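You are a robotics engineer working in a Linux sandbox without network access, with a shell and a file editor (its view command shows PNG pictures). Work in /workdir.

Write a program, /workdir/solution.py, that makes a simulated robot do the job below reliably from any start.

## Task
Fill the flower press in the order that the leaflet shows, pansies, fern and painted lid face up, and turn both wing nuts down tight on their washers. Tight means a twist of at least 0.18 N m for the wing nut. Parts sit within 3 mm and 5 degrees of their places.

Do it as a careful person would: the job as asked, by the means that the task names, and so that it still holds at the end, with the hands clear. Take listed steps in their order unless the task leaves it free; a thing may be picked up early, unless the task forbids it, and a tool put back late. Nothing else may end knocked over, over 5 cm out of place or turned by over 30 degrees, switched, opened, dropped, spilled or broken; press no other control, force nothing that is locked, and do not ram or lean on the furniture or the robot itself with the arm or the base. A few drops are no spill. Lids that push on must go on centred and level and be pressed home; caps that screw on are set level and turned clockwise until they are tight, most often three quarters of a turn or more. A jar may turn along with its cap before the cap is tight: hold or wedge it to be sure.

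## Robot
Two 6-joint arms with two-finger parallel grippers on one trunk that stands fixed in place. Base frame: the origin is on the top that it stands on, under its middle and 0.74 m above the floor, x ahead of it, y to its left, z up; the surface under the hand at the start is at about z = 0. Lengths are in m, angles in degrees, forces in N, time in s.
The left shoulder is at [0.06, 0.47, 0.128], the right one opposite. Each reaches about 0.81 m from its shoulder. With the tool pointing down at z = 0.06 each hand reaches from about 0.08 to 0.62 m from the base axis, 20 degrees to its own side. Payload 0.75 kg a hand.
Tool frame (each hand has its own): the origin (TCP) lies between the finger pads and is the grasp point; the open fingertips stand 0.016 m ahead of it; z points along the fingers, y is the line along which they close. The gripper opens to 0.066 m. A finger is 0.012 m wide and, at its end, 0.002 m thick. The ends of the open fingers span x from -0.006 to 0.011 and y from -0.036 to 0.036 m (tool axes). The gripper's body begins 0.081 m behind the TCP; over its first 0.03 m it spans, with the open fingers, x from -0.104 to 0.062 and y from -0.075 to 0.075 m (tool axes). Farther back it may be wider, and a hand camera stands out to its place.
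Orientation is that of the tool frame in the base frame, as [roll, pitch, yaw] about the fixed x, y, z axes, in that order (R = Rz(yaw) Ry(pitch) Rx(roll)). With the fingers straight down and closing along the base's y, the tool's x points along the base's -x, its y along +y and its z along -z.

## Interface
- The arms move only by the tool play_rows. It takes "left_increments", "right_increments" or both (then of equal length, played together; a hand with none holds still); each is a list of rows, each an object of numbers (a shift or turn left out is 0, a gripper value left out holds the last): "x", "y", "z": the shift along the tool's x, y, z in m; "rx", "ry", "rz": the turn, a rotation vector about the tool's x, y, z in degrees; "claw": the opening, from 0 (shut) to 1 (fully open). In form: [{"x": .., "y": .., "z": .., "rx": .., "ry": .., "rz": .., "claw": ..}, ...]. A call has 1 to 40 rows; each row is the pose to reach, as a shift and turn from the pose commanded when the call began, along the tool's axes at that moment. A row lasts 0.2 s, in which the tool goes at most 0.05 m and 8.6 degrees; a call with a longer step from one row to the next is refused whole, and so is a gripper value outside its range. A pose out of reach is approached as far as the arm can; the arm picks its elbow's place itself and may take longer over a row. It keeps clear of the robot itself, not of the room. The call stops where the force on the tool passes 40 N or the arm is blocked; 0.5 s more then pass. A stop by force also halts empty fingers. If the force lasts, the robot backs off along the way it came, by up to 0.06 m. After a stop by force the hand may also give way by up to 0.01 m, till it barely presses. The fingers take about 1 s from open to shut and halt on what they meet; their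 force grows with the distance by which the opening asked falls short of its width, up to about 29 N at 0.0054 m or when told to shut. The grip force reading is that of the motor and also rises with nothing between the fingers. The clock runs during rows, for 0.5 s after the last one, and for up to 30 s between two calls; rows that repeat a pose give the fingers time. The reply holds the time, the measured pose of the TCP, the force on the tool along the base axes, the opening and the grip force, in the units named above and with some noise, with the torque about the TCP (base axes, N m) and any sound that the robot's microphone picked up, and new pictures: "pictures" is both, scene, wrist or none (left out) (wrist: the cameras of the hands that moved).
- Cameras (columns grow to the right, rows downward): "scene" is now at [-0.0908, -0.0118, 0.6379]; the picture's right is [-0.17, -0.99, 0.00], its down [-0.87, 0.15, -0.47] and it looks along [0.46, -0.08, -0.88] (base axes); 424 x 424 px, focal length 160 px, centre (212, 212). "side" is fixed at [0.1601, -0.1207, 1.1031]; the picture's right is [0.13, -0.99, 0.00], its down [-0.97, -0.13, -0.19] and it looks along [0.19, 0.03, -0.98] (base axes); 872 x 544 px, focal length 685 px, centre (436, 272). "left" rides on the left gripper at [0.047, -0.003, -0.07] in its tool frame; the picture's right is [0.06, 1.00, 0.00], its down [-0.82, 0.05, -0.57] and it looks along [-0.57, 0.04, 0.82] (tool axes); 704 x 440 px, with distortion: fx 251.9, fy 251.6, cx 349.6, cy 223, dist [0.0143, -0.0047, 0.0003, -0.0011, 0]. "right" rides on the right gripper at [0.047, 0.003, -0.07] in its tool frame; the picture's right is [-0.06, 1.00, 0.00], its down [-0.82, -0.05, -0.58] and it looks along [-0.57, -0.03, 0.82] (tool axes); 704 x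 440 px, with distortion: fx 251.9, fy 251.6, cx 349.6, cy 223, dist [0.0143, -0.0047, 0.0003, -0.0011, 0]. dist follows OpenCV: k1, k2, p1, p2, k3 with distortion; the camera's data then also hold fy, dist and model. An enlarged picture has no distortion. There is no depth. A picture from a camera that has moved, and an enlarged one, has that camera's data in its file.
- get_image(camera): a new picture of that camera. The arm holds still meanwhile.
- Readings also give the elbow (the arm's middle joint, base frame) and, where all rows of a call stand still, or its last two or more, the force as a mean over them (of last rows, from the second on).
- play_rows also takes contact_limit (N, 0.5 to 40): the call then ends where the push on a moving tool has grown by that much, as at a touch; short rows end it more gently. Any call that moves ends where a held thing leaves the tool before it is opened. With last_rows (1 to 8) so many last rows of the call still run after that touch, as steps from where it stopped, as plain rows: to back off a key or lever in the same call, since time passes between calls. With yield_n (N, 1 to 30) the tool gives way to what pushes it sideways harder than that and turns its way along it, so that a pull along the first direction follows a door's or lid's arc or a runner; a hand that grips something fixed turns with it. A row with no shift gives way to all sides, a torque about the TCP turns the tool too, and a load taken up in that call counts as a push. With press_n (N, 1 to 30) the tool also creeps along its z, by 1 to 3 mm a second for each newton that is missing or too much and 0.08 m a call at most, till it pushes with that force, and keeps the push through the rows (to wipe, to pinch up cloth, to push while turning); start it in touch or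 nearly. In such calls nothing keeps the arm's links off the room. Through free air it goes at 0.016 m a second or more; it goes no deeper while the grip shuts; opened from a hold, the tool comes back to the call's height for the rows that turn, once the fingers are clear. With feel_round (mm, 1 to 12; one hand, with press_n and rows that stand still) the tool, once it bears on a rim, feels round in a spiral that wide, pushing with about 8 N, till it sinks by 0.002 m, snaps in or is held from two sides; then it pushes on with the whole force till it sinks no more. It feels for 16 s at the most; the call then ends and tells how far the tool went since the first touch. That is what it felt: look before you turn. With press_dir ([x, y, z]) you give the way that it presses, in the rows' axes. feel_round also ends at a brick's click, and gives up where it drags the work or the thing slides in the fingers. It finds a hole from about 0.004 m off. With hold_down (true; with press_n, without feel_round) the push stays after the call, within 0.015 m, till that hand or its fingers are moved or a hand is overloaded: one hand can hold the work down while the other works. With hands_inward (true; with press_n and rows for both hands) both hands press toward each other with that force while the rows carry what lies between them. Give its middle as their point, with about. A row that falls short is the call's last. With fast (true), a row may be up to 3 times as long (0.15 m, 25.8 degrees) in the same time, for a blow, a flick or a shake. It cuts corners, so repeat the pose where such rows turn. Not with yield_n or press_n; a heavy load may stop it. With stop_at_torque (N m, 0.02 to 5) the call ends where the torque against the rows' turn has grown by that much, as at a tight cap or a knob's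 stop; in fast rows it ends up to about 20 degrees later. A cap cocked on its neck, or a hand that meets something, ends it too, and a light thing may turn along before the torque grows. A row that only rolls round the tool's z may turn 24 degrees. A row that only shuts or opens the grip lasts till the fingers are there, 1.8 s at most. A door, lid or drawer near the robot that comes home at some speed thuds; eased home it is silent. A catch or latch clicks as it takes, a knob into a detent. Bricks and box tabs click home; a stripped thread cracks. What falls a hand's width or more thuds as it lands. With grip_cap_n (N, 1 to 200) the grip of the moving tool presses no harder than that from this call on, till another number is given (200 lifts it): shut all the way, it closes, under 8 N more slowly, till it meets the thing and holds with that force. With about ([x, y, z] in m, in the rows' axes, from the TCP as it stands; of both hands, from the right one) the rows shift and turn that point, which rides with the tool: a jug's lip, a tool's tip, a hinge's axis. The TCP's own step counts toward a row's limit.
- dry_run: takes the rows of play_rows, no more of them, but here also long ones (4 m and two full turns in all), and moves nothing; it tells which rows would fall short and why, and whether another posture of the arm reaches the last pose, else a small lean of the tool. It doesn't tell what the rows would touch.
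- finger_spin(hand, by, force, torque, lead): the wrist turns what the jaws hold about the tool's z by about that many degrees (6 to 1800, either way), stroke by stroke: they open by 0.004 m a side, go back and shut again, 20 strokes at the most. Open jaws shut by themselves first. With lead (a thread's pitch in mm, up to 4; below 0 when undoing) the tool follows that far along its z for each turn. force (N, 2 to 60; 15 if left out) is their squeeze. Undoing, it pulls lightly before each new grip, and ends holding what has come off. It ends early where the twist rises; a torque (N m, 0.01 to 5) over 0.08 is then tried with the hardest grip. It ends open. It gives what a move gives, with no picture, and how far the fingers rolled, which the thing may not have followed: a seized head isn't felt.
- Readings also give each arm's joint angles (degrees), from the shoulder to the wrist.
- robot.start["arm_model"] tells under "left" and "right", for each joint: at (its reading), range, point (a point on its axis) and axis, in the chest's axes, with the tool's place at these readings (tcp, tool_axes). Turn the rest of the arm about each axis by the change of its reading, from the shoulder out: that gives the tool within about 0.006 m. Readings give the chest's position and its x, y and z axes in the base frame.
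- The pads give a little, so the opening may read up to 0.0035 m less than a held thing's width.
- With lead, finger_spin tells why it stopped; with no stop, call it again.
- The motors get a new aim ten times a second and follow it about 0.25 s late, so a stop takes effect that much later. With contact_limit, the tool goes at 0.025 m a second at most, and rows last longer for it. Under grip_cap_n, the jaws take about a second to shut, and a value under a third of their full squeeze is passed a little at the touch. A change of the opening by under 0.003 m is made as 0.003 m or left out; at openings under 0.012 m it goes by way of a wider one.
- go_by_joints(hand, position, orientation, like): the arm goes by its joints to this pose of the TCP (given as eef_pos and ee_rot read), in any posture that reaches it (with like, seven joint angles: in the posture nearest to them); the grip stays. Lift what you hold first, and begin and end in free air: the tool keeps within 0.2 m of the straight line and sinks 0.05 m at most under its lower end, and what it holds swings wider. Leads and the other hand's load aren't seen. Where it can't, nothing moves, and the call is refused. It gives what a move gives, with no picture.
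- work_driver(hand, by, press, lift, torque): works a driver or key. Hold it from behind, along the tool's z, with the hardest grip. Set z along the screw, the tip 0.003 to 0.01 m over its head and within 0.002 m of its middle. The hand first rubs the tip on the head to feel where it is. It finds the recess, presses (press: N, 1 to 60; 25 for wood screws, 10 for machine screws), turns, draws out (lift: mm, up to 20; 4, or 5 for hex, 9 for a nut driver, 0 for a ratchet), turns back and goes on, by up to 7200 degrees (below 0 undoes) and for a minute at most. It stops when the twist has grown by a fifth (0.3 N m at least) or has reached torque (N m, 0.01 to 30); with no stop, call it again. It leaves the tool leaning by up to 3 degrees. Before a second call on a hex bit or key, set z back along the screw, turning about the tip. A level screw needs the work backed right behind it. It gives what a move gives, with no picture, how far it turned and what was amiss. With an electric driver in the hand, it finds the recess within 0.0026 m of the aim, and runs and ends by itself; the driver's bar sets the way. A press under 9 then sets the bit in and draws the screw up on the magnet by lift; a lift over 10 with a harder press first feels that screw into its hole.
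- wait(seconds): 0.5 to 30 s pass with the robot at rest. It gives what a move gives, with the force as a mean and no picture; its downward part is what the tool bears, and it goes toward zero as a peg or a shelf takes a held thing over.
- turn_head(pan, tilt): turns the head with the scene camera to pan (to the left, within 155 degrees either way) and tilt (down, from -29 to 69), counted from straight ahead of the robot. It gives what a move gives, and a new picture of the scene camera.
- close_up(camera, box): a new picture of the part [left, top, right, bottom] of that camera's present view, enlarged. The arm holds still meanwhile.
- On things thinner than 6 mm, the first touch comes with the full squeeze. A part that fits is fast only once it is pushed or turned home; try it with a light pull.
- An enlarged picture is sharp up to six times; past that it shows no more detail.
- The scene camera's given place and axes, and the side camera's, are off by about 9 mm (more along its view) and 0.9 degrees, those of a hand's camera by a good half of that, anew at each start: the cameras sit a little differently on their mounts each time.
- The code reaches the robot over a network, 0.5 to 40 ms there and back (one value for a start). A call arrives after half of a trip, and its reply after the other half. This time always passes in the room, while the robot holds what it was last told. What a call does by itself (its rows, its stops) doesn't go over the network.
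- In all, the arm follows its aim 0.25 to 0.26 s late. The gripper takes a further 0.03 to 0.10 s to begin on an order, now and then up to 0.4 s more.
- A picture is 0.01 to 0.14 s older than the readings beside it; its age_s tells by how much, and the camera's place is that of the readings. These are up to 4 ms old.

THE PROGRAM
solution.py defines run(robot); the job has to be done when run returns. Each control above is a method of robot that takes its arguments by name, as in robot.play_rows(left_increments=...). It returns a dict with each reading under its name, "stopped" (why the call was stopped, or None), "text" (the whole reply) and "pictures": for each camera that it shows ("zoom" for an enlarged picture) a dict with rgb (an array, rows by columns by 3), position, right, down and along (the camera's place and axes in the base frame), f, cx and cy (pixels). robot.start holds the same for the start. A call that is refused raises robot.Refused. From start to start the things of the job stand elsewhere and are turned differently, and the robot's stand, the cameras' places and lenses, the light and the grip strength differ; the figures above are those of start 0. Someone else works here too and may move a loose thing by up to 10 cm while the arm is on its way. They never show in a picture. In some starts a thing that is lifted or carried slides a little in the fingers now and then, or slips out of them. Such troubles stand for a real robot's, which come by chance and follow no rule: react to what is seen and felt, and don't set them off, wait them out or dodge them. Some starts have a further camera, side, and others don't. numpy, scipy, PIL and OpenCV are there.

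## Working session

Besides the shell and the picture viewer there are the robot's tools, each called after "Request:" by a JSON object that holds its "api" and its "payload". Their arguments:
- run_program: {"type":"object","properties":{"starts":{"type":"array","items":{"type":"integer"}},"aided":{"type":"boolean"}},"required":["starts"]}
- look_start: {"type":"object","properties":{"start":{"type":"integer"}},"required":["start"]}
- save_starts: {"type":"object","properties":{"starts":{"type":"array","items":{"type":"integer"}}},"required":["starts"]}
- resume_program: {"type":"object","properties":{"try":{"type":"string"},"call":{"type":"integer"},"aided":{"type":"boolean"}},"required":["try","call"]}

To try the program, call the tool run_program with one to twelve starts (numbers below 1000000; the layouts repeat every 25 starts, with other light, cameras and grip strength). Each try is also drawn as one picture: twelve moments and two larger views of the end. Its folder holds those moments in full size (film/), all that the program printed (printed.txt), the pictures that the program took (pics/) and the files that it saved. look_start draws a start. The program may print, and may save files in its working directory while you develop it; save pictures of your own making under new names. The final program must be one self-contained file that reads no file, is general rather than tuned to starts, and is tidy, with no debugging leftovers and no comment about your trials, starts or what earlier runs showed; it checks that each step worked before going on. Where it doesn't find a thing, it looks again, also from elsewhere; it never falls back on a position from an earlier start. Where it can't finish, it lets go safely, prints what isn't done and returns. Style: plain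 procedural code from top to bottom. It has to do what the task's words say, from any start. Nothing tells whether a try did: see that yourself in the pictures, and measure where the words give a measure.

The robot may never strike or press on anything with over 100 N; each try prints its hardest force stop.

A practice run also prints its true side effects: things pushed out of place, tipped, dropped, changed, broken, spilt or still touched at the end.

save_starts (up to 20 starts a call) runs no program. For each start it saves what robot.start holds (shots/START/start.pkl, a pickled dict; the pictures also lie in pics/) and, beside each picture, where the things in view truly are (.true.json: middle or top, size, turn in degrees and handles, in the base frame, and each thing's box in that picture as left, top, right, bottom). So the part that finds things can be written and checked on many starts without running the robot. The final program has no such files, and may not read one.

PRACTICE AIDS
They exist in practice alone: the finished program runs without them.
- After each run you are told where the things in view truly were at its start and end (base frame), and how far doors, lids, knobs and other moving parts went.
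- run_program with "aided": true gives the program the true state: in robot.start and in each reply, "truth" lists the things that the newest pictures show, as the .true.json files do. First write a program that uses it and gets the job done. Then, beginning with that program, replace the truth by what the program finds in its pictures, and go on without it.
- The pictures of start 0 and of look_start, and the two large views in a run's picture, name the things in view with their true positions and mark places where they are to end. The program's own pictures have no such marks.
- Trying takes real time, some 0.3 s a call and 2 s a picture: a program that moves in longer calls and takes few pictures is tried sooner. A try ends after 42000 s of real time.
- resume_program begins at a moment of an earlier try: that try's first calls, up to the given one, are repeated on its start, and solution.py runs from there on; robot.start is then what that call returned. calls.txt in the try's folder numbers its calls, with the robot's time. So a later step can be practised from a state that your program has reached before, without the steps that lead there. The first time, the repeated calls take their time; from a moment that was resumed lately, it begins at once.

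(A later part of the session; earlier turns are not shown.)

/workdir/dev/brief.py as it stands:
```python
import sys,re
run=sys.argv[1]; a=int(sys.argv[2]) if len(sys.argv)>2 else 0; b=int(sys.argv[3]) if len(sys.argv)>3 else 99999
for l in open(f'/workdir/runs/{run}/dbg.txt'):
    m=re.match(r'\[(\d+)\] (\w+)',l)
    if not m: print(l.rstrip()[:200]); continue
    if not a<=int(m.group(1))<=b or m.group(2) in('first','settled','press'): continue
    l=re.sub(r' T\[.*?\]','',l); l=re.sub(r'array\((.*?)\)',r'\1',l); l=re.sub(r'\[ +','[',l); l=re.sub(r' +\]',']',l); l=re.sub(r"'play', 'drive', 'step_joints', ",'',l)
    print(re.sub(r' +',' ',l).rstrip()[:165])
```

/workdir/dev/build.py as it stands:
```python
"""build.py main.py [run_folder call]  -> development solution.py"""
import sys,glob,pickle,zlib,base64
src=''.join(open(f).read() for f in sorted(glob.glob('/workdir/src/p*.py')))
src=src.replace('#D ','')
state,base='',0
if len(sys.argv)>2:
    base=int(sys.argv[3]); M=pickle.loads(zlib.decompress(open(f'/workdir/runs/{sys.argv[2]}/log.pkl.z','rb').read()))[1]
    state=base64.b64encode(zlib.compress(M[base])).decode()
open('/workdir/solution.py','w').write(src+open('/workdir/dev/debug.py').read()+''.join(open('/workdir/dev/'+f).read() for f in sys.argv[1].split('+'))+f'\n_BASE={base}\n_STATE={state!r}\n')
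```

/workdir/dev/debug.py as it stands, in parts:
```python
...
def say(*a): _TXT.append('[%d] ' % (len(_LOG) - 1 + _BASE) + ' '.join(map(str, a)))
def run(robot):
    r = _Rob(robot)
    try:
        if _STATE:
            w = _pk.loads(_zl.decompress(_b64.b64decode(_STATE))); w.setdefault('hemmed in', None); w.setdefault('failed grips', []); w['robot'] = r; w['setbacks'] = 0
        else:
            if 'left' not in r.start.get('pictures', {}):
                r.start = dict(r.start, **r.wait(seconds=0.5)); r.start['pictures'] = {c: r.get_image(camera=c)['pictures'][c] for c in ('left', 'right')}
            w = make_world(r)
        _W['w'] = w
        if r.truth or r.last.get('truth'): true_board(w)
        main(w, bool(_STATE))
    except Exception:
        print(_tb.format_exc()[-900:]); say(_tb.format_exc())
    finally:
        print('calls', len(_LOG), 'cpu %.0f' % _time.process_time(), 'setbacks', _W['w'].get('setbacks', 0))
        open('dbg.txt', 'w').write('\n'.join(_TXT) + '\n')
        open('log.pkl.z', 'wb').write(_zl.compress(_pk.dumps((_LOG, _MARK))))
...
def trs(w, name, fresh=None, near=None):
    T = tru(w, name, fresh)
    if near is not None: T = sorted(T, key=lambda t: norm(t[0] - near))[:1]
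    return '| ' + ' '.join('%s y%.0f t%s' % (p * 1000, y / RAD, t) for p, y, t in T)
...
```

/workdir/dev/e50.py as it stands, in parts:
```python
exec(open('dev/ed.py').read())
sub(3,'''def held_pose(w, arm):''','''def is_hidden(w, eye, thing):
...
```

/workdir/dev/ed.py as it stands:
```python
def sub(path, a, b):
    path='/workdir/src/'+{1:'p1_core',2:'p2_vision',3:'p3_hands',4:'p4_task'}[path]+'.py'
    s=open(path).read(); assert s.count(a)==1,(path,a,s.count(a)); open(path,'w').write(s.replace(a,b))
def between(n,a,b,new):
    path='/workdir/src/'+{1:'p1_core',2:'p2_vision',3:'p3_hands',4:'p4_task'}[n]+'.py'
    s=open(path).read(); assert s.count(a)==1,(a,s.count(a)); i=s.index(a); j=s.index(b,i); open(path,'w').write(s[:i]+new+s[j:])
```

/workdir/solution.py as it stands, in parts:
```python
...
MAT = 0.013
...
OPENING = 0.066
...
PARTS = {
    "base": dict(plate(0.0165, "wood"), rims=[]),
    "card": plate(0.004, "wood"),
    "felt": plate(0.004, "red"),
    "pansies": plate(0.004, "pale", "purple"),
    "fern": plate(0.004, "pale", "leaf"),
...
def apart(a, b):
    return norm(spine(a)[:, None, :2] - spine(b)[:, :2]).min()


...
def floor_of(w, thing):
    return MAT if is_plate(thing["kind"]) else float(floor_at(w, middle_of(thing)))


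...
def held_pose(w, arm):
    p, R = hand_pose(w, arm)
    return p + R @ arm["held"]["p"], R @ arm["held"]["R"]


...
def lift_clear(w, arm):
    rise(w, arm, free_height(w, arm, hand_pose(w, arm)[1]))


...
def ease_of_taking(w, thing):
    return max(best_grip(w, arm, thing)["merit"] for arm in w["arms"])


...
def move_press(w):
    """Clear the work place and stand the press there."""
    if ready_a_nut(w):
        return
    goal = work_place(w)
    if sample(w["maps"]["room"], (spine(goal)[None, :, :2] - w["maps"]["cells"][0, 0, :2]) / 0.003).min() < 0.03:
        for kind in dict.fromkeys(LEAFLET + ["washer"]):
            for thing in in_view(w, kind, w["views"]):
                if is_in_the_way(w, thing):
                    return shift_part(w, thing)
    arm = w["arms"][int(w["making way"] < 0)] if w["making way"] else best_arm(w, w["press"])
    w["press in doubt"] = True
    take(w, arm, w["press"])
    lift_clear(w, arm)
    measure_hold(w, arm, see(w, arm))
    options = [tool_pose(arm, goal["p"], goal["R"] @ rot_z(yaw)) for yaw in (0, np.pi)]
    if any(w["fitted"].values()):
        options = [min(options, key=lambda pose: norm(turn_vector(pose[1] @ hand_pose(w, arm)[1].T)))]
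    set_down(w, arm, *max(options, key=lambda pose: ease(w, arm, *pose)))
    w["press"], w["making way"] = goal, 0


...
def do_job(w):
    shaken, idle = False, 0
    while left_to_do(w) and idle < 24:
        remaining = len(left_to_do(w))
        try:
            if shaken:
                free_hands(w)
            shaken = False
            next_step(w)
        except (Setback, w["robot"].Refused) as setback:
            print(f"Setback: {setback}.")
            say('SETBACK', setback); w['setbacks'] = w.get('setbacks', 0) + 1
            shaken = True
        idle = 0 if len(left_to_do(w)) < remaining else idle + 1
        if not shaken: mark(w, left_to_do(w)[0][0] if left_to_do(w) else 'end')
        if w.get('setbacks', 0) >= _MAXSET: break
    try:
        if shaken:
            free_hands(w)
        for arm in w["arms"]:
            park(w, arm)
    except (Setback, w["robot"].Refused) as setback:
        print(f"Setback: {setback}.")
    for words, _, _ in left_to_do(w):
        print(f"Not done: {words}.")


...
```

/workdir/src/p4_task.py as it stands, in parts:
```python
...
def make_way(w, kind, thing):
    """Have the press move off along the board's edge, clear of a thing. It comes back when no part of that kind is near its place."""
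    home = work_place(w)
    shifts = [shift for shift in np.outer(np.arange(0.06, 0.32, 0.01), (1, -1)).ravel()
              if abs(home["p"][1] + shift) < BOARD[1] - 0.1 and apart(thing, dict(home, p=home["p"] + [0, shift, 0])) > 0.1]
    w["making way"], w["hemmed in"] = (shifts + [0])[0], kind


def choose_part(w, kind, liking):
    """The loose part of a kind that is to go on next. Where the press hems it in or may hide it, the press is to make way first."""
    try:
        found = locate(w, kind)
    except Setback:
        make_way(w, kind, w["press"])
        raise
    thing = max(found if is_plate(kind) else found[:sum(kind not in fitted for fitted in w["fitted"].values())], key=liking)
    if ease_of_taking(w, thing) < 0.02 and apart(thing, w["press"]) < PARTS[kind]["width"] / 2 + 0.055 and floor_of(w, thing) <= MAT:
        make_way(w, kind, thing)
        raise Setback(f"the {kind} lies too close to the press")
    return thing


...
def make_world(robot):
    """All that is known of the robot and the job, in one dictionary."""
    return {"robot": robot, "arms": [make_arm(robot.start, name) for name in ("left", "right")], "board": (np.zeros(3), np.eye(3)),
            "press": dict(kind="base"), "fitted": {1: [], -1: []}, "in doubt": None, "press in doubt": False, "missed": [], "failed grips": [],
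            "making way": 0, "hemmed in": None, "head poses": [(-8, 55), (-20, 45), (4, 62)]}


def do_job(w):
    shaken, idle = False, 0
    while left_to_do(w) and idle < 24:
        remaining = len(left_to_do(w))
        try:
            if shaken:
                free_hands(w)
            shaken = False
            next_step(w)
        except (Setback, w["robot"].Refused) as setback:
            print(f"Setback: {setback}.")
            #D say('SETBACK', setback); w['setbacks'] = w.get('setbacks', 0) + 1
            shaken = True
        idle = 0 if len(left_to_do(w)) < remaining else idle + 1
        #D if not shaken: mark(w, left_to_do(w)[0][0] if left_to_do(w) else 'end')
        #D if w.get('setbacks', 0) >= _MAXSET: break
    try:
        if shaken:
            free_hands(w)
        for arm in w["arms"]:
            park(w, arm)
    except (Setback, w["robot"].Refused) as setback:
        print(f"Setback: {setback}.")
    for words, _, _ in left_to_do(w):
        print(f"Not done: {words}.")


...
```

```bash
cd /workdir; cat > dev/e51.py <<'EOF'
exec(open('dev/ed.py').read())
sub(4,'''    w["making way"], w["hemmed in"] = (shifts + [0])[0], kind
''','''    if shifts:
        w["making way"], w["hemmed in"] = shifts[0], kind
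''')
sub(4,'''    w["press"], w["making way"] = goal, 0
''','''    w["press"], w["hemmed in"], w["making way"] = goal, w["hemmed in"] if w["making way"] else None, 0
''')
sub(4,'''    if ease_of_taking(w, thing) < 0.02 and apart(thing, w["press"]) < PARTS[kind]["width"] / 2 + 0.055 and floor_of(w, thing) <= MAT:
''','''    beside_press = apart(thing, w["press"]) < PARTS[kind]["width"] / 2 + 0.055 and floor_of(w, thing) <= MAT
    if beside_press and (ease_of_taking(w, thing) < 0.02 or w["setbacks"] > 4):
''')
sub(4,'''"hemmed in": None, ''','''"hemmed in": None, "setbacks": 0, ''')
sub(4,'''            #D say('SETBACK', setback); w['setbacks'] = w.get('setbacks', 0) + 1
            shaken = True
        idle = 0 if len(left_to_do(w)) < remaining else idle + 1
''','''            #D say('SETBACK', setback); w['all'] = w.get('all', 0) + 1
            shaken = True
        idle, w["setbacks"] = (0, 0) if len(left_to_do(w)) < remaining else (idle + 1, w["setbacks"] + shaken)
''')
sub(4,'''w.get('setbacks', 0) >= _MAXSET''','''w.get('all', 0) >= _MAXSET''')
EOF
python3 dev/e51.py; sed -i "s/w\['setbacks'\] = 0/w['setbacks'] = w['all'] = 0/; s/_W\['w'\].get('setbacks', 0)/_W['w'].get('all', 0)/" dev/debug.py
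cat > dev/m_near.py <<'EOF'


_rng = None; _inj = dict(left=None, count=0, arm=False, kind=None); _MAXSET = 22
_travel, _play, _left, _bring = travel, play, left_to_do, bring_over
def left_to_do(w): return [s for s in _left(w) if s[1] is add_layer]
def bring_over(w, arm):
    global _rng
    if _rng is None: _rng = np.random.default_rng(int(abs(w["board"][0][0]) * 1e7))
    _inj["arm"] = _inj["count"] < 3 and _inj["kind"] != w["press"]["kind"] and _rng.random() < 0.45
    _bring(w, arm)
def travel(w, arm, p, R):
    if not _inj["arm"]: return _travel(w, arm, p, R)
    _inj["arm"] = False; _inj["kind"] = w["press"]["kind"]
    lift_clear(w, arm); _inj["left"] = _rng.uniform(0.55, 0.95)
    _travel(w, arm, p, R)
def play(w, arm, poses, claws=None, **options):
    if not arm["held"] or _inj["left"] is None or claws is not None: return _play(w, arm, poses, claws, **options)
    k, _inj["left"] = max(int(_inj["left"] * (len(poses) - 4)), 1), None; _inj["count"] += 1
    _play(w, arm, poses[:k], **options); kind = arm["held"]["kind"]; at = held_pose(w, arm)[0]
    _play(w, arm, [poses[k - 1]] * 4, [min(arm["gap"] + 0.012, OPENING)] * 4)
    reply = _play(w, arm, [poses[k - 1]] * 2, [0, 0])
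    say('DROPPED', kind, at * 1000, trs(w, kind, fresh=arm["name"], near=at * [1, 1, 0]), 'press', w["press"]["p"] * 1000)
    return dict(reply, stopped="injected slip")
EOF
python3 dev/build.py m0.py 049_start215 661; python3 -m py_compile solution.py
```

```text
(no output)
```

Request:
{"api": "resume_program", "payload": {"try": "049_start215", "call": 661, "aided": true}}

```text
start 215: the program ran to its end; ended at 2015 s after 449 calls; force stops 0; side effects: none; picture: runs/050_start215/film.png
truly, at the start (base frame, m): flower press base middle [0.443, -0.094, 0.05], turned 69.0 degrees; corrugated card middle [0.399, 0.064, 0.023], turned -180.0 degrees; pansy blotter middle [0.4, -0.332, 0.023], turned -180.0 degrees; felt pad middle [0.4, -0.248, 0.023], turned -180.0 degrees; corrugated card middle [0.399, 0.232, 0.023], turned -180.0 degrees; fern blotter middle [0.399, 0.148, 0.023], turned -180.0 degrees; felt pad middle [0.398, 0.316, 0.023], turned -180.0 degrees; corrugated card middle [0.401, -0.5, 0.023], turned -180.0 degrees; painted press lid middle [0.401, -0.416, 0.027], turned -180.0 degrees; thick washer middle [0.309, 0.003, 0.023], turned 90.0 degrees; thick washer middle [0.31, -0.187, 0.023], turned 90.0 degrees; wing nut middle [0.231, 0.078, 0.02], turned -77.0 degrees; wing nut middle [0.314, -0.032, 0.02], turned -18.0 degrees; flower press project board middle [0.38, -0.092, 0.011], turned -90.0 degrees; flower press leaflet middle [0.702, -0.101, 0.133], turned -88.0 degrees; red cloth weight middle [0.663, 0.238, 0.05], turned 90.0 degrees
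truly, at the end (base frame, m): flower press base middle [0.232, 0.012, 0.05], turned 89.0 degrees; corrugated card middle [0.232, 0.012, 0.032], turned -91.0 degrees; pansy blotter middle [0.232, 0.012, 0.036], turned -91.0 degrees; felt pad middle [0.233, 0.011, 0.052], turned 89.0 degrees; corrugated card middle [0.232, 0.013, 0.044], turned 89.0 degrees; fern blotter middle [0.232, 0.013, 0.048], turned -91.0 degrees; felt pad middle [0.232, 0.012, 0.04], turned 89.0 degrees; corrugated card middle [0.232, 0.011, 0.056], turned -91.0 degrees; painted press lid middle [0.231, 0.013, 0.064], turned -91.0 degrees; thick washer middle [0.231, -0.068, 0.071], turned 9.0 degrees; thick washer middle [0.233, 0.092, 0.071], turned -69.0 degrees; wing nut middle [0.233, 0.092, 0.083], turned 127.0 degrees; wing nut middle [0.231, -0.068, 0.083], turned -50.0 degrees; dress form middle [0.65, 0.62, 0.424], turned to -0.0 degrees (shut 0.0, open 360.0)
truly, parts that move: dress form turns from 0 (shut) to 360 (open) degrees: -0 at the start, -0 to -0 on the way, -0 at the end
calls 450 cpu 52 setbacks 0
```

```bash
cd /workdir; python3 dev/brief.py 050_start215 0 900 | grep -E "MARK|SETB|located|merits|gripped|down" | cut -c1-170 | head -30; python3 dev/build.py m0.py+m_near.py; python3 -m py_compile solution.py
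```

```text
[686] located washer [('0.83', [-94.1, 131.5])]
[691] merits left ['0.04/180/0', '0.00/15/22', '0.00/-165/22', '-0.00/45/22', '-0.00/-0/22', '-0.00/180/22']
[701] gripped l p[-95. 124.4 29.1] yaw179.8 z[0.2 0.6] gap22.9 gf19.0 F[0.6 -1.2 0.1] miss [1.2 -1.3 0.1] merit 1.2246467991473533e-17
[711] down l p[-15.8 109.6 29.8] yaw-134.8 z[-0.3 0.3] gap22.9 gf19.5 F[1.4 -4.6 8.3]
[714] MARK next: put on the right washer t=1278 cpu=8
[719] located washer [('0.95', [-20.7, 109.])]
[723] merits right ['1.00/180/0', '1.00/-0/0', '0.97/165/0', '0.97/-165/0', '0.97/15/0', '0.97/-15/0']
[737] gripped r p[-16.6 111.4 29.5] yaw179.7 z[0.1 0.2] gap22.9 gf19.3 F[7.6 10.1 2.4] miss [1.3 0.4 0.5] merit 1.2246467991473533e-17
[766] MARK next: put on the left wing nut t=1375 cpu=15
[771] located nut [('0.80', [-131.8, -121.8]), ('0.79', [-133.6, 321.2])]
[775] merits left ['1.15/77/0', '1.15/-103/0', '0.15/-13/0', '0.15/-13/22', '0.15/167/0', '0.15/167/22']
[784] gripped l p[-132.7 324.4 30.4] yaw77.4 z[-0.4 0.1] gap13.0 gf22.3 F[-1.1 -0.4 -0.2] miss [-0.2 -0.1 0.4] merit 0
[808] MARK next: tighten the left wing nut t=1446 cpu=26
[882] STOPPED ['roll', 'run_down', 'screw_down', 'next_step', 'do_job'] stopped in row 5 (left hand): the torque grew by the amount asked; the commanded pose is n
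[882] run down l p[-143.8 183.9 95.3] yaw-46.0 z[-0. -0.2] gap19.1 gf0.1 F[-0.4 0.7 -1.1] q5 -18 | [-146. 185.5 83.] y161 t0 | [-145.3 104.5 51.] y90 t0
```

Request:
{"api": "run_program", "payload": {"starts": [220,221,222,223,224,225,226,227,228,229], "aided": true}}

```text
start 220: the program ran to its end; ended at 1093 s after 627 calls; force stops 0; side effects: none; picture: runs/051_start220/film.png
truly, at the start (base frame, m): flower press base middle [0.446, -0.181, 0.05], turned -171.0 degrees; corrugated card middle [0.398, 0.026, 0.023], turned -180.0 degrees; pansy blotter middle [0.399, -0.37, 0.023], turned -180.0 degrees; felt pad middle [0.399, -0.286, 0.023], turned -180.0 degrees; corrugated card middle [0.397, 0.194, 0.023], turned -180.0 degrees; fern blotter middle [0.398, 0.11, 0.023], turned -180.0 degrees; felt pad middle [0.397, 0.278, 0.023], turned -180.0 degrees; corrugated card middle [0.4, -0.538, 0.023], turned -180.0 degrees; painted press lid middle [0.399, -0.454, 0.027], turned -180.0 degrees; thick washer middle [0.308, -0.035, 0.023], turned 90.0 degrees; thick washer middle [0.309, -0.225, 0.023], turned 90.0 degrees; wing nut middle [0.257, 0.122, 0.02], turned -137.0 degrees; wing nut middle [0.215, -0.235, 0.02], turned -2.0 degrees; flower press project board middle [0.378, -0.13, 0.011], turned -90.0 degrees
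truly, at the end (base frame, m): flower press base middle [0.233, -0.008, 0.05], turned -90.0 degrees; corrugated card middle [0.234, -0.008, 0.032], turned -90.0 degrees; pansy blotter middle [0.234, -0.009, 0.036], turned -90.0 degrees; felt pad middle [0.232, -0.01, 0.051], turned -90.0 degrees; corrugated card middle [0.234, -0.007, 0.044], turned 90.0 degrees; fern blotter middle [0.234, -0.007, 0.048], turned -90.0 degrees; felt pad middle [0.234, -0.009, 0.04], turned 90.0 degrees; corrugated card middle [0.232, -0.009, 0.055], turned -90.0 degrees; painted press lid middle [0.232, -0.009, 0.063], turned -90.0 degrees; thick washer middle [0.311, -0.024, 0.02], turned 90.0 degrees; thick washer middle [0.309, -0.225, 0.023], turned 90.0 degrees; wing nut middle [0.248, 0.212, 0.023], turned 1.0 degrees; wing nut middle [0.251, -0.198, 0.023], turned 3.0 degrees; dress form middle [0.65, 0.62, 0.424], turned to -0.0 degrees (shut 0.0, open 360.0)
truly, parts that move: dress form turns from 0 (shut) to 360 (open) degrees: -0 at the start, -0 to -0 on the way, -0 at the end
calls 628 cpu 137 setbacks 9

start 221: the program ran to its end; ended at 1326 s after 731 calls; force stops 0; side effects: none; picture: runs/051_start221/film.png
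truly, at the start (base frame, m): flower press base middle [0.362, -0.132, 0.05], turned -163.0 degrees; corrugated card middle [0.382, 0.009, 0.023], turned -179.0 degrees; pansy blotter middle [0.393, -0.387, 0.023], turned -179.0 degrees; felt pad middle [0.391, -0.303, 0.023], turned -179.0 degrees; corrugated card middle [0.378, 0.177, 0.023], turned -179.0 degrees; fern blotter middle [0.38, 0.093, 0.023], turned -179.0 degrees; felt pad middle [0.376, 0.261, 0.023], turned -179.0 degrees; corrugated card middle [0.397, -0.555, 0.023], turned -179.0 degrees; painted press lid middle [0.395, -0.471, 0.027], turned -179.0 degrees; thick washer middle [0.294, -0.054, 0.023], turned 91.0 degrees; thick washer middle [0.299, -0.244, 0.023], turned 91.0 degrees; wing nut middle [0.227, -0.277, 0.02], turned -109.0 degrees; wing nut middle [0.237, -0.007, 0.02], turned 128.0 degrees; flower press project board middle [0.367, -0.148, 0.011], turned -89.0 degrees; red cloth weight middle [0.663, 0.238, 0.05], turned 90.0 degrees; flower press leaflet middle [0.715, -0.116, 0.133], turned -88.0 degrees
truly, at the end (base frame, m): flower press base middle [0.215, 0.001, 0.05], turned -88.0 degrees; corrugated card middle [0.214, 0.001, 0.044], turned 92.0 degrees; pansy blotter middle [0.214, 0.0, 0.036], turned -88.0 degrees; felt pad middle [0.214, 0.0, 0.04], turned -88.0 degrees; corrugated card middle [0.215, 0.002, 0.032], turned 92.0 degrees; fern blotter middle [0.214, 0.001, 0.048], turned -88.0 degrees; felt pad middle [0.214, 0.0, 0.051], turned 92.0 degrees; corrugated card middle [0.214, 0.0, 0.055], turned -88.0 degrees; painted press lid middle [0.215, 0.0, 0.063], turned -88.0 degrees; thick washer middle [0.294, -0.054, 0.023], turned 92.0 degrees;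 thick washer middle [0.299, -0.244, 0.023], turned 91.0 degrees; wing nut middle [0.245, -0.412, 0.023], turned 2.0 degrees; wing nut middle [0.226, 0.227, 0.023], turned 78.0 degrees; dress form middle [0.65, 0.62, 0.424], turned to -0.0 degrees (shut 0.0, open 360.0)
truly, parts that move: dress form turns from 0 (shut) to 360 (open) degrees: -0 at the start, -0 to -0 on the way, -0 at the end
calls 732 cpu 164 setbacks 8

start 222: the program ran to its end; ended at 1850 s after 1015 calls; force stops 0; side effects: none; picture: runs/051_start222/film.png
truly, at the start (base frame, m): flower press base middle [0.442, -0.12, 0.05], turned -140.0 degrees; corrugated card middle [0.382, 0.044, 0.023], turned -180.0 degrees; pansy blotter middle [0.384, -0.352, 0.023], turned -180.0 degrees; felt pad middle [0.383, -0.268, 0.023], turned -180.0 degrees; corrugated card middle [0.382, 0.212, 0.023], turned -180.0 degrees; fern blotter middle [0.382, 0.128, 0.023], turned -180.0 degrees; felt pad middle [0.382, 0.296, 0.023], turned -180.0 degrees; corrugated card middle [0.384, -0.52, 0.023], turned -180.0 degrees; painted press lid middle [0.384, -0.436, 0.027], turned -180.0 degrees; thick washer middle [0.293, -0.018, 0.023], turned 90.0 degrees; thick washer middle [0.293, -0.208, 0.023], turned 90.0 degrees; wing nut middle [0.201, -0.186, 0.02], turned 130.0 degrees; wing nut middle [0.234, -0.023, 0.02], turned -43.0 degrees; flower press project board middle [0.363, -0.112, 0.011], turned -90.0 degrees; flower press leaflet middle [0.68, -0.091, 0.133], turned -88.0 degrees; red cloth weight middle [0.663, 0.238, 0.05], turned 90.0 degrees
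truly, at the end (base frame, m): flower press base middle [0.217, -0.011, 0.05], turned 90.0 degrees; corrugated card middle [0.218, -0.011, 0.044], turned 90.0 degrees; pansy blotter middle [0.218, -0.012, 0.036], turned 90.0 degrees; felt pad middle [0.218, -0.012, 0.04], turned -90.0 degrees; corrugated card middle [0.218, -0.012, 0.032], turned 90.0 degrees; fern blotter middle [0.217, -0.011, 0.048], turned 90.0 degrees; felt pad middle [0.218, -0.01, 0.051], turned -90.0 degrees; corrugated card middle [0.218, -0.011, 0.055], turned -90.0 degrees; painted press lid middle [0.218, -0.012, 0.063], turned -90.0 degrees; thick washer middle [0.296, -0.02, 0.023], turned 92.0 degrees; thick washer middle [0.293, -0.208, 0.023], turned 90.0 degrees; wing nut middle [0.237, -0.464, 0.023], turned -180.0 degrees; wing nut middle [0.252, 0.24, 0.023], turned 37.0 degrees; dress form middle [0.65, 0.62, 0.424], turned to -0.0 degrees (shut 0.0, open 360.0)
truly, parts that move: dress form turns from 0 (shut) to 360 (open) degrees: -0 at the start, -0 to -0 on the way, -0 at the end
calls 1016 cpu 216 setbacks 16

start 223: the program ran to its end; ended at 1109 s after 643 calls; force stops 0; side effects: none; picture: runs/051_start223/film.png
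truly, at the start (base frame, m): flower press base middle [0.439, -0.068, 0.05], turned -15.0 degrees; corrugated card middle [0.362, 0.113, 0.023], turned -177.0 degrees; pansy blotter middle [0.382, -0.282, 0.023], turned -177.0 degrees; felt pad middle [0.378, -0.198, 0.023], turned -177.0 degrees; corrugated card middle [0.354, 0.281, 0.023], turned -177.0 degrees; fern blotter middle [0.358, 0.197, 0.023], turned -177.0 degrees; felt pad middle [0.349, 0.365, 0.023], turned -177.0 degrees; corrugated card middle [0.391, -0.45, 0.023], turned -177.0 degrees; painted press lid middle [0.387, -0.366, 0.027], turned -177.0 degrees; thick washer middle [0.275, 0.048, 0.023], turned 93.0 degrees; thick washer middle [0.285, -0.142, 0.023], turned 93.0 degrees; wing nut middle [0.25, 0.007, 0.02], turned 2.0 degrees; wing nut middle [0.236, -0.203, 0.02], turned 16.0 degrees; flower press project board middle [0.35, -0.044, 0.011], turned -87.0 degrees; flower press leaflet middle [0.699, 0.009, 0.133], turned -87.0 degrees; red cloth weight middle [0.663, 0.338, 0.05], turned 90.0 degrees
truly, at the end (base frame, m): flower press base middle [0.203, -0.017, 0.05], turned -87.0 degrees; corrugated card middle [0.203, -0.017, 0.032], turned 93.0 degrees; pansy blotter middle [0.203, -0.017, 0.036], turned -87.0 degrees; felt pad middle [0.204, -0.016, 0.04], turned -87.0 degrees; corrugated card middle [0.204, -0.017, 0.044], turned -87.0 degrees; fern blotter middle [0.203, -0.015, 0.048], turned -87.0 degrees; felt pad middle [0.204, -0.016, 0.051], turned 93.0 degrees; corrugated card middle [0.204, -0.017, 0.055], turned -87.0 degrees; painted press lid middle [0.203, -0.016, 0.063], turned -87.0 degrees; thick washer middle [0.275, 0.048, 0.023], turned 93.0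 degrees; thick washer middle [0.284, -0.141, 0.023], turned 94.0 degrees; wing nut middle [0.203, 0.195, 0.023], turned 82.0 degrees; wing nut middle [0.233, -0.26, 0.023], turned 144.0 degrees
calls 644 cpu 131 setbacks 8

start 224: the program ran to its end; ended at 1267 s after 704 calls; force stops 0; side effects: none; picture: runs/051_start224/film.png
truly, at the start (base frame, m): flower press base middle [0.481, -0.083, 0.05], turned 24.0 degrees; corrugated card middle [0.4, 0.062, 0.023], turned 179.0 degrees; pansy blotter middle [0.392, -0.334, 0.023], turned 179.0 degrees; felt pad middle [0.393, -0.25, 0.023], turned 179.0 degrees; corrugated card middle [0.403, 0.23, 0.023], turned 179.0 degrees; fern blotter middle [0.401, 0.146, 0.023], turned 179.0 degrees; felt pad middle [0.404, 0.314, 0.023], turned 179.0 degrees; corrugated card middle [0.388, -0.502, 0.023], turned 179.0 degrees; painted press lid middle [0.39, -0.418, 0.027], turned 179.0 degrees; thick washer middle [0.308, 0.003, 0.023], turned 89.0 degrees; thick washer middle [0.305, -0.187, 0.023], turned 89.0 degrees; wing nut middle [0.26, -0.047, 0.02], turned -68.0 degrees; wing nut middle [0.249, -0.108, 0.02], turned 105.0 degrees; flower press project board middle [0.376, -0.094, 0.011], turned -91.0 degrees; red cloth weight middle [0.663, 0.238, 0.05], turned 90.0 degrees; folded baby t-shirt middle [0.696, 0.238, 0.03], turned 91.0 degrees
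truly, at the end (base frame, m): flower press base middle [0.232, -0.011, 0.05], turned 89.0 degrees; corrugated card middle [0.233, -0.01, 0.055], turned -91.0 degrees; pansy blotter middle [0.231, -0.011, 0.036], turned 89.0 degrees; felt pad middle [0.233, -0.011, 0.051], turned -91.0 degrees; corrugated card middle [0.232, -0.01, 0.032], turned -91.0 degrees; fern blotter middle [0.233, -0.01, 0.048], turned -91.0 degrees; felt pad middle [0.232, -0.01, 0.04], turned 89.0 degrees; corrugated card middle [0.232, -0.011, 0.044], turned -91.0 degrees; painted press lid middle [0.233, -0.01, 0.063], turned -91.0 degrees; thick washer middle [0.311, 0.002, 0.023], turned 89.0 degrees; thick washer middle [0.305, -0.188, 0.023], turned 88.0 degrees; wing nut middle [0.251, 0.203, 0.023], turned 95.0 degrees; wing nut middle [0.242, -0.442, 0.023], turned 179.0 degrees; dress form middle [0.65, 0.62, 0.424], turned to -0.0 degrees (shut 0.0, open 360.0)
truly, parts that move: dress form turns from 0 (shut) to 360 (open) degrees: -0 at the start, -0 to -0 on the way, -0 at the end
calls 705 cpu 155 setbacks 7

start 225: the program ran to its end; ended at 1480 s after 830 calls; force stops 3, the hardest at 44 N; side effects: none; picture: runs/051_start225/film.png
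truly, at the start (base frame, m): flower press base middle [0.438, -0.142, 0.05], turned 125.0 degrees; corrugated card middle [0.398, 0.015, 0.023], turned -180.0 degrees; pansy blotter middle [0.398, -0.381, 0.023], turned -180.0 degrees; felt pad middle [0.398, -0.297, 0.023], turned -180.0 degrees; corrugated card middle [0.398, 0.183, 0.023], turned -180.0 degrees; fern blotter middle [0.398, 0.099, 0.023], turned -180.0 degrees; felt pad middle [0.397, 0.267, 0.023], turned -180.0 degrees; corrugated card middle [0.399, -0.549, 0.023], turned -180.0 degrees; painted press lid middle [0.398, -0.465, 0.027], turned -180.0 degrees; thick washer middle [0.308, -0.046, 0.023], turned 90.0 degrees; thick washer middle [0.308, -0.236, 0.023], turned 90.0 degrees; wing nut middle [0.257, -0.189, 0.02], turned -97.0 degrees; wing nut middle [0.251, -0.259, 0.02], turned 125.0 degrees; flower press project board middle [0.378, -0.141, 0.011], turned -90.0 degrees; red cloth weight middle [0.663, 0.238, 0.05], turned 90.0 degrees; flower press leaflet middle [0.737, -0.087, 0.133], turned -86.0 degrees
truly, at the end (base frame, m): flower press base middle [0.232, 0.03, 0.05], turned 90.0 degrees; corrugated card middle [0.231, 0.029, 0.032], turned 90.0 degrees; pansy blotter middle [0.231, 0.029, 0.036], turned -90.0 degrees; felt pad middle [0.231, 0.03, 0.051], turned -90.0 degrees; corrugated card middle [0.232, 0.029, 0.044], turned 90.0 degrees; fern blotter middle [0.232, 0.029, 0.048], turned -90.0 degrees; felt pad middle [0.231, 0.029, 0.04], turned 90.0 degrees; corrugated card middle [0.231, 0.029, 0.055], turned -90.0 degrees; painted press lid middle [0.232, 0.029, 0.063], turned -89.0 degrees; thick washer middle [0.309, -0.047, 0.023], turned 88.0 degrees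; thick washer middle [0.308, -0.236, 0.023], turned 90.0 degrees; wing nut middle [0.322, 0.227, 0.023], turned 45.0 degrees; wing nut middle [0.25, -0.257, 0.02], turned 125.0 degrees
truly, parts that move: dress form turns from 0 (shut) to 360 (open) degrees: -0 at the start, -0 to -0 on the way, -0 at the end
calls 831 cpu 191 setbacks 14

start 226: the program ran to its end; ended at 1367 s after 745 calls; force stops 0; side effects: none; picture: runs/051_start226/film.png
truly, at the start (base frame, m): flower press base middle [0.471, -0.064, 0.05], turned -35.0 degrees; corrugated card middle [0.395, 0.066, 0.023], turned -180.0 degrees; pansy blotter middle [0.395, -0.33, 0.023], turned -180.0 degrees; felt pad middle [0.395, -0.246, 0.023], turned -180.0 degrees; corrugated card middle [0.395, 0.234, 0.023], turned -180.0 degrees; fern blotter middle [0.395, 0.15, 0.023], turned -180.0 degrees; felt pad middle [0.395, 0.318, 0.023], turned -180.0 degrees; corrugated card middle [0.395, -0.498, 0.023], turned -180.0 degrees; painted press lid middle [0.395, -0.414, 0.027], turned -180.0 degrees; thick washer middle [0.305, 0.005, 0.023], turned 90.0 degrees; thick washer middle [0.305, -0.185, 0.023], turned 90.0 degrees; wing nut middle [0.235, -0.296, 0.02], turned -39.0 degrees; wing nut middle [0.246, -0.011, 0.02], turned 86.0 degrees; flower press project board middle [0.375, -0.09, 0.011], turned -90.0 degrees; red cloth weight middle [0.663, 0.238, 0.05], turned 90.0 degrees; flower press leaflet middle [0.725, -0.103, 0.133], turned -93.0 degrees
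truly, at the end (base frame, m): flower press base middle [0.231, 0.008, 0.05], turned -90.0 degrees; corrugated card middle [0.23, 0.008, 0.032], turned 90.0 degrees; pansy blotter middle [0.231, 0.009, 0.036], turned -90.0 degrees; felt pad middle [0.231, 0.009, 0.051], turned -90.0 degrees; corrugated card middle [0.231, 0.007, 0.044], turned 90.0 degrees; fern blotter middle [0.231, 0.009, 0.048], turned -90.0 degrees; felt pad middle [0.231, 0.009, 0.04], turned 90.0 degrees; corrugated card middle [0.231, 0.009, 0.055], turned -90.0 degrees; painted press lid middle [0.231, 0.008, 0.063], turned -90.0 degrees; thick washer middle [0.307, 0.005, 0.023], turned 91.0 degrees; thick washer middle [0.305, -0.185, 0.023], turned 90.0 degrees; wing nut middle [0.247, -0.414, 0.023], turned 0.0 degrees; wing nut middle [0.243, 0.222, 0.023], turned 106.0 degrees; dress form middle [0.65, 0.62, 0.424], turned to -0.0 degrees (shut 0.0, open 360.0)
truly, parts that move: dress form turns from 0 (shut) to 360 (open) degrees: -0 at the start, -0 to -0 on the way, -0 at the end
calls 746 cpu 183 setbacks 10

start 227: the program ran to its end; ended at 1308 s after 718 calls; force stops 0; side effects: none; picture: runs/051_start227/film.png
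truly, at the start (base frame, m): flower press base middle [0.449, -0.039, 0.05], turned -166.0 degrees; corrugated card middle [0.377, 0.061, 0.023], turned 180.0 degrees; pansy blotter middle [0.376, -0.335, 0.023], turned 180.0 degrees; felt pad middle [0.376, -0.251, 0.023], turned 180.0 degrees; corrugated card middle [0.377, 0.229, 0.023], turned 180.0 degrees; fern blotter middle [0.377, 0.145, 0.023], turned 180.0 degrees; felt pad middle [0.377, 0.313, 0.023], turned 180.0 degrees; corrugated card middle [0.376, -0.503, 0.023], turned 180.0 degrees; painted press lid middle [0.376, -0.419, 0.027], turned 180.0 degrees; thick washer middle [0.287, 0.0, 0.023], turned 90.0 degrees; thick washer middle [0.287, -0.19, 0.023], turned 90.0 degrees; wing nut middle [0.265, -0.087, 0.02], turned -151.0 degrees; wing nut middle [0.224, -0.244, 0.02], turned 71.0 degrees; flower press project board middle [0.357, -0.095, 0.011], turned -90.0 degrees; flower press leaflet middle [0.69, -0.091, 0.133], turned -95.0 degrees; red cloth weight middle [0.663, 0.238, 0.05], turned 90.0 degrees
truly, at the end (base frame, m): flower press base middle [0.212, -0.001, 0.05], turned 90.0 degrees; corrugated card middle [0.211, -0.001, 0.032], turned -89.0 degrees; pansy blotter middle [0.211, -0.001, 0.036], turned 91.0 degrees; felt pad middle [0.211, -0.002, 0.04], turned 91.0 degrees; corrugated card middle [0.212, -0.002, 0.055], turned -89.0 degrees; fern blotter middle [0.213, -0.001, 0.048], turned 91.0 degrees; felt pad middle [0.212, 0.0, 0.051], turned -89.0 degrees; corrugated card middle [0.211, -0.001, 0.044], turned 91.0 degrees; painted press lid middle [0.212, -0.001, 0.063], turned -90.0 degrees; thick washer middle [0.287, 0.0, 0.023], turned 90.0 degrees; thick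 washer middle [0.287, -0.19, 0.023], turned 90.0 degrees; wing nut middle [0.23, 0.225, 0.023], turned 23.0 degrees; wing nut middle [0.209, -0.354, 0.023], turned 135.0 degrees; dress form middle [0.65, 0.62, 0.424], turned to -0.0 degrees (shut 0.0, open 360.0)
truly, parts that move: dress form turns from 0 (shut) to 360 (open) degrees: -0 at the start, -0 to -0 on the way, -0 at the end
calls 719 cpu 178 setbacks 7

start 228: the program ran to its end; ended at 1010 s after 574 calls; force stops 0; side effects: none; picture: runs/051_start228/film.png
truly, at the start (base frame, m): flower press base middle [0.456, -0.029, 0.05], turned 15.0 degrees; corrugated card middle [0.397, 0.066, 0.023], turned -180.0 degrees; pansy blotter middle [0.398, -0.33, 0.023], turned -180.0 degrees; felt pad middle [0.398, -0.246, 0.023], turned -180.0 degrees; corrugated card middle [0.397, 0.234, 0.023], turned -180.0 degrees; fern blotter middle [0.397, 0.15, 0.023], turned -180.0 degrees; felt pad middle [0.397, 0.318, 0.023], turned -180.0 degrees; corrugated card middle [0.398, -0.498, 0.023], turned -180.0 degrees; painted press lid middle [0.398, -0.414, 0.027], turned -180.0 degrees; thick washer middle [0.307, 0.004, 0.023], turned 90.0 degrees; thick washer middle [0.308, -0.186, 0.023], turned 90.0 degrees; wing nut middle [0.253, 0.196, 0.02], turned 13.0 degrees; wing nut middle [0.215, 0.007, 0.02], turned -131.0 degrees; flower press project board middle [0.377, -0.09, 0.011], turned -90.0 degrees; red cloth weight middle [0.663, 0.238, 0.05], turned 90.0 degrees; flower press leaflet middle [0.727, -0.108, 0.133], turned -90.0 degrees
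truly, at the end (base frame, m): flower press base middle [0.232, -0.009, 0.05], turned 90.0 degrees; corrugated card middle [0.231, -0.009, 0.032], turned 90.0 degrees; pansy blotter middle [0.231, -0.009, 0.036], turned -90.0 degrees; felt pad middle [0.231, -0.008, 0.04], turned 90.0 degrees; corrugated card middle [0.231, -0.009, 0.044], turned 90.0 degrees; fern blotter middle [0.232, -0.009, 0.048], turned -90.0 degrees; felt pad middle [0.231, -0.009, 0.051], turned 90.0 degrees; corrugated card middle [0.231, -0.009, 0.055], turned -90.0 degrees; painted press lid middle [0.231, -0.009, 0.063], turned -90.0 degrees; thick washer middle [0.307, 0.005, 0.023], turned 90.0 degrees; thick washer middle [0.308, -0.186, 0.023], turned 90.0 degrees; wing nut middle [0.224, 0.239, 0.023], turned 75.0 degrees; wing nut middle [0.25, -0.228, 0.023], turned 152.0 degrees; dress form middle [0.65, 0.62, 0.424], turned to -0.0 degrees (shut 0.0, open 360.0)
truly, parts that move: dress form turns from 0 (shut) to 360 (open) degrees: -0 at the start, -0 to -0 on the way, -0 at the end
calls 575 cpu 114 setbacks 6

start 229: the program ran to its end; ended at 1945 s after 1017 calls; force stops 1, the hardest at 40 N; side effects: none; picture: runs/051_start229/film.png
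truly, at the start (base frame, m): flower press base middle [0.435, -0.114, 0.05], turned -56.0 degrees; corrugated card middle [0.373, 0.04, 0.023], turned -179.0 degrees; pansy blotter middle [0.378, -0.356, 0.023], turned -179.0 degrees; felt pad middle [0.377, -0.272, 0.023], turned -179.0 degrees; corrugated card middle [0.371, 0.208, 0.023], turned -179.0 degrees; fern blotter middle [0.372, 0.124, 0.023], turned -179.0 degrees; felt pad middle [0.37, 0.292, 0.023], turned -179.0 degrees; corrugated card middle [0.381, -0.524, 0.023], turned -179.0 degrees; painted press lid middle [0.38, -0.44, 0.027], turned -179.0 degrees; thick washer middle [0.284, -0.022, 0.023], turned 91.0 degrees; thick washer middle [0.287, -0.212, 0.023], turned 91.0 degrees; wing nut middle [0.195, -0.116, 0.02], turned 2.0 degrees; wing nut middle [0.206, 0.017, 0.02], turned 20.0 degrees; flower press project board middle [0.355, -0.116, 0.011], turned -89.0 degrees; flower press leaflet middle [0.675, -0.099, 0.133], turned -92.0 degrees; red cloth weight middle [0.663, 0.238, 0.05], turned 90.0 degrees
truly, at the end (base frame, m): flower press base middle [0.206, -0.067, 0.05], turned -88.0 degrees; corrugated card middle [0.267, 0.005, 0.022], turned 87.0 degrees; pansy blotter middle [0.206, -0.068, 0.036], turned -88.0 degrees; felt pad middle [0.206, -0.068, 0.04], turned -88.0 degrees; corrugated card middle [0.206, -0.068, 0.032], turned 92.0 degrees; fern blotter middle [0.203, -0.034, 0.077], turned -84.0 degrees; felt pad middle [0.205, -0.052, 0.075], turned 96.0 degrees; corrugated card middle [0.2, -0.014, 0.08], turned -83.0 degrees; painted press lid middle [0.38, -0.44, 0.027], turned -179.0 degrees; thick washer middle [0.289, -0.038, 0.019], turned 98.0 degrees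; thick washer middle [0.287, -0.213, 0.023], turned 91.0 degrees; wing nut middle [0.227, -0.23, 0.023], turned 157.0 degrees; wing nut middle [0.295, 0.251, 0.023], turned 46.0 degrees; dress form middle [0.65, 0.62, 0.424], turned to -0.0 degrees (shut 0.0, open 360.0)
truly, parts that move: dress form turns from 0 (shut) to 360 (open) degrees: -0 at the start, -0 to -0 on the way, -0 at the end
Not done: put on layer 7 (card).
calls 1018 cpu 288 setbacks 22
```

```bash
cd /workdir; for s in 220 221 222 223 224 225 226 227 228; do echo "== $s"; python3 dev/brief.py 051_start$s | grep -E "DROPPED|SETB|STOPPED" | grep -v -E "injected|not seen in its place" | sed -E 's/ press \[.*//' | cut -c1-150; done
```

```text
== 220
[147] DROPPED card [19.6 155.2 96.6] | [20.1 156. 23.] y-179 t0
[224] DROPPED pansies [-65.6 23.9 103.] | [-62.3 24.3 21.] y-114 t12
[317] DROPPED felt [-63.2 42.1 104.6] | [-62.2 41.3 22.] y-114 t14
[475] SETBACK the felt is no longer between the fingers
[507] SETBACK the fingers shut to 47 mm, not on the felt
== 221
[196] DROPPED pansies [-44.6 -12.5 106.] | [-44.8 -12.3 21.] y-127 t4
[376] DROPPED fern [-85.6 178.2 105.9] | [-75. 172.6 21.] y-95 t4
[397] SETBACK the fern lies too close to the press
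[413] SETBACK the hand's camera does not show the nut where it was seen before
[595] DROPPED felt [-46.8 267.9 104.7] | [-46.5 266.8 22.] y127 t4
== 222
[53] SETBACK the hand's camera does not show the nut where it was seen before
[77] STOPPED ['play', 'rise'] stopped in row 4 (left hand): the held thing left the tool; the commanded pose is now the
[77] SETBACK the left arm was stopped: stopped in row 4 (left hand): the held thing left the tool; the commanded pose is now the measured one
[129] SETBACK the fingers shut to 12 mm, not on the nut
[249] DROPPED card [-85. 124.6 102.6] | [-85.5 124.3 30.] y-102 t4
[402] DROPPED card [-86.9 39.4 102.] | [-79.8 32.3 30.] y-113 t9
[448] SETBACK the fingers shut to 48 mm, not on the card
[612] STOPPED ['play', 'rise'] stopped in row 8 (left hand): the held thing left the tool; the commanded pose is now the
[612] SETBACK the left arm was stopped: stopped in row 8 (left hand): the held thing left the tool; the commanded pose is now the measured one
[648] SETBACK the card is no longer between the fingers
[707] DROPPED card [-52.1 51.7 98.1] | [-56.7 57.2 23.] y-108 t15
[760] SETBACK no camera shows the card
[893] STOPPED ['play', 'move'] stopped in row 9 (right hand): the held thing left the tool; the commanded pose is now the
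[893] SETBACK the right arm was stopped: stopped in row 9 (right hand): the held thing left the tool; the commanded pose is now the measured one
== 223
[193] DROPPED pansies [-86.1 -5.9 101.7] | [-78.9 -13.5 27.] y-105 t12
[358] DROPPED fern [-70.5 95.9 103.7] | [-69.3 96.2 35.] y-113 t15
[388] SETBACK the hand's camera does not show the fern where it was seen before
[507] DROPPED card [-61. -99.5 103.5] | [-59.3 -99.6 26.] y-116 t18
[560] SETBACK the fingers shut to 47 mm, not on the card
== 224
[162] DROPPED card [-92. 98.7 103.8] | [-88.4 98.9 24.] y-89 t19
[239] DROPPED pansies [-83.7 25.3 101.5] | [-76.9 23.1 24.] y-107 t5
[318] DROPPED felt [-51.8 -5.1 102.2] | [-49.3 -6.4 22.] y-121 t4
[497] SETBACK the card lies too close to the press
== 225
[197] DROPPED felt [-91. 107.4 103.2] | [-90.9 105.1 23.] y90 t18
[358] SETBACK the fingers shut to 47 mm, not on the felt
[392] SETBACK the fingers shut to 48 mm, not on the felt
[412] STOPPED ['play', 'settle'] stopped in row 5 (right hand): the force on the tool passed its limit at 44 N (the reading
[412] SETBACK the right arm was stopped: stopped in row 5 (right hand): the force on the tool passed its limit at 44 N (the readings are from after th
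[432] STOPPED ['play', 'settle'] stopped in row 5 (right hand): the force on the tool passed its limit at 43 N (the reading
[432] SETBACK the right arm was stopped: stopped in row 5 (right hand): the force on the tool passed its limit at 43 N (the readings are from after th
[457] STOPPED ['play', 'settle'] stopped in row 5 (left hand): the force on the tool passed its limit at 40 N (the readings
[457] SETBACK the left arm was stopped: stopped in row 5 (left hand): the force on the tool passed its limit at 40 N (the readings are from after the 
[466] SETBACK the felt lies too close to the press
[548] SETBACK the felt is no longer between the fingers
[574] SETBACK the felt is not seen sitting right between the fingers
[699] DROPPED card [-58.8 -7. 103.6] | [-60. -5.9 21.] y-116 t4
[775] DROPPED lid [-75.4 67.3 101.6] | [-75.9 66.1 28.] y-110 t5
== 226
[157] DROPPED card [20. 156.7 100.9] | [20. 157. 23.] y-180 t0
[273] DROPPED felt [-91.7 66.2 101.9] | [-69. 62. 24.] y-89 t5
[382] STOPPED ['play', 'rise'] stopped in row 7 (left hand): the held thing left the tool; the commanded pose is now the
[382] SETBACK the left arm was stopped: stopped in row 7 (left hand): the held thing left the tool; the commanded pose is now the measured one
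[422] DROPPED fern [-93.2 119.2 102.8] | [-83. 122. 30.] y-89 t0
[464] SETBACK the hand's camera does not show the press where it was
[480] SETBACK the fern lies too close to the press
== 227
[268] DROPPED card [-81.7 139. 103.7] | [-81.7 138.8 30.] y102 t10
[347] DROPPED fern [-76. 141.8 103.4] | [-70.7 137.9 33.] y-108 t14
[425] STOPPED ['play', 'rise'] stopped in row 7 (left hand): the held thing left the tool; the commanded pose is now the
[425] SETBACK the left arm was stopped: stopped in row 7 (left hand): the held thing left the tool; the commanded pose is now the measured one
[492] SETBACK the card lies too close to the press
== 228
[159] DROPPED card [19.8 156. 99.6] | [18.7 156. 23.] y-179 t0
[235] DROPPED pansies [-55.5 -26.4 103.7] | [-56.5 -24.9 22.] y-117 t4
[389] DROPPED fern [-80.2 125. 106.] | [-69.3 121.1 24.] y-98 t5
```

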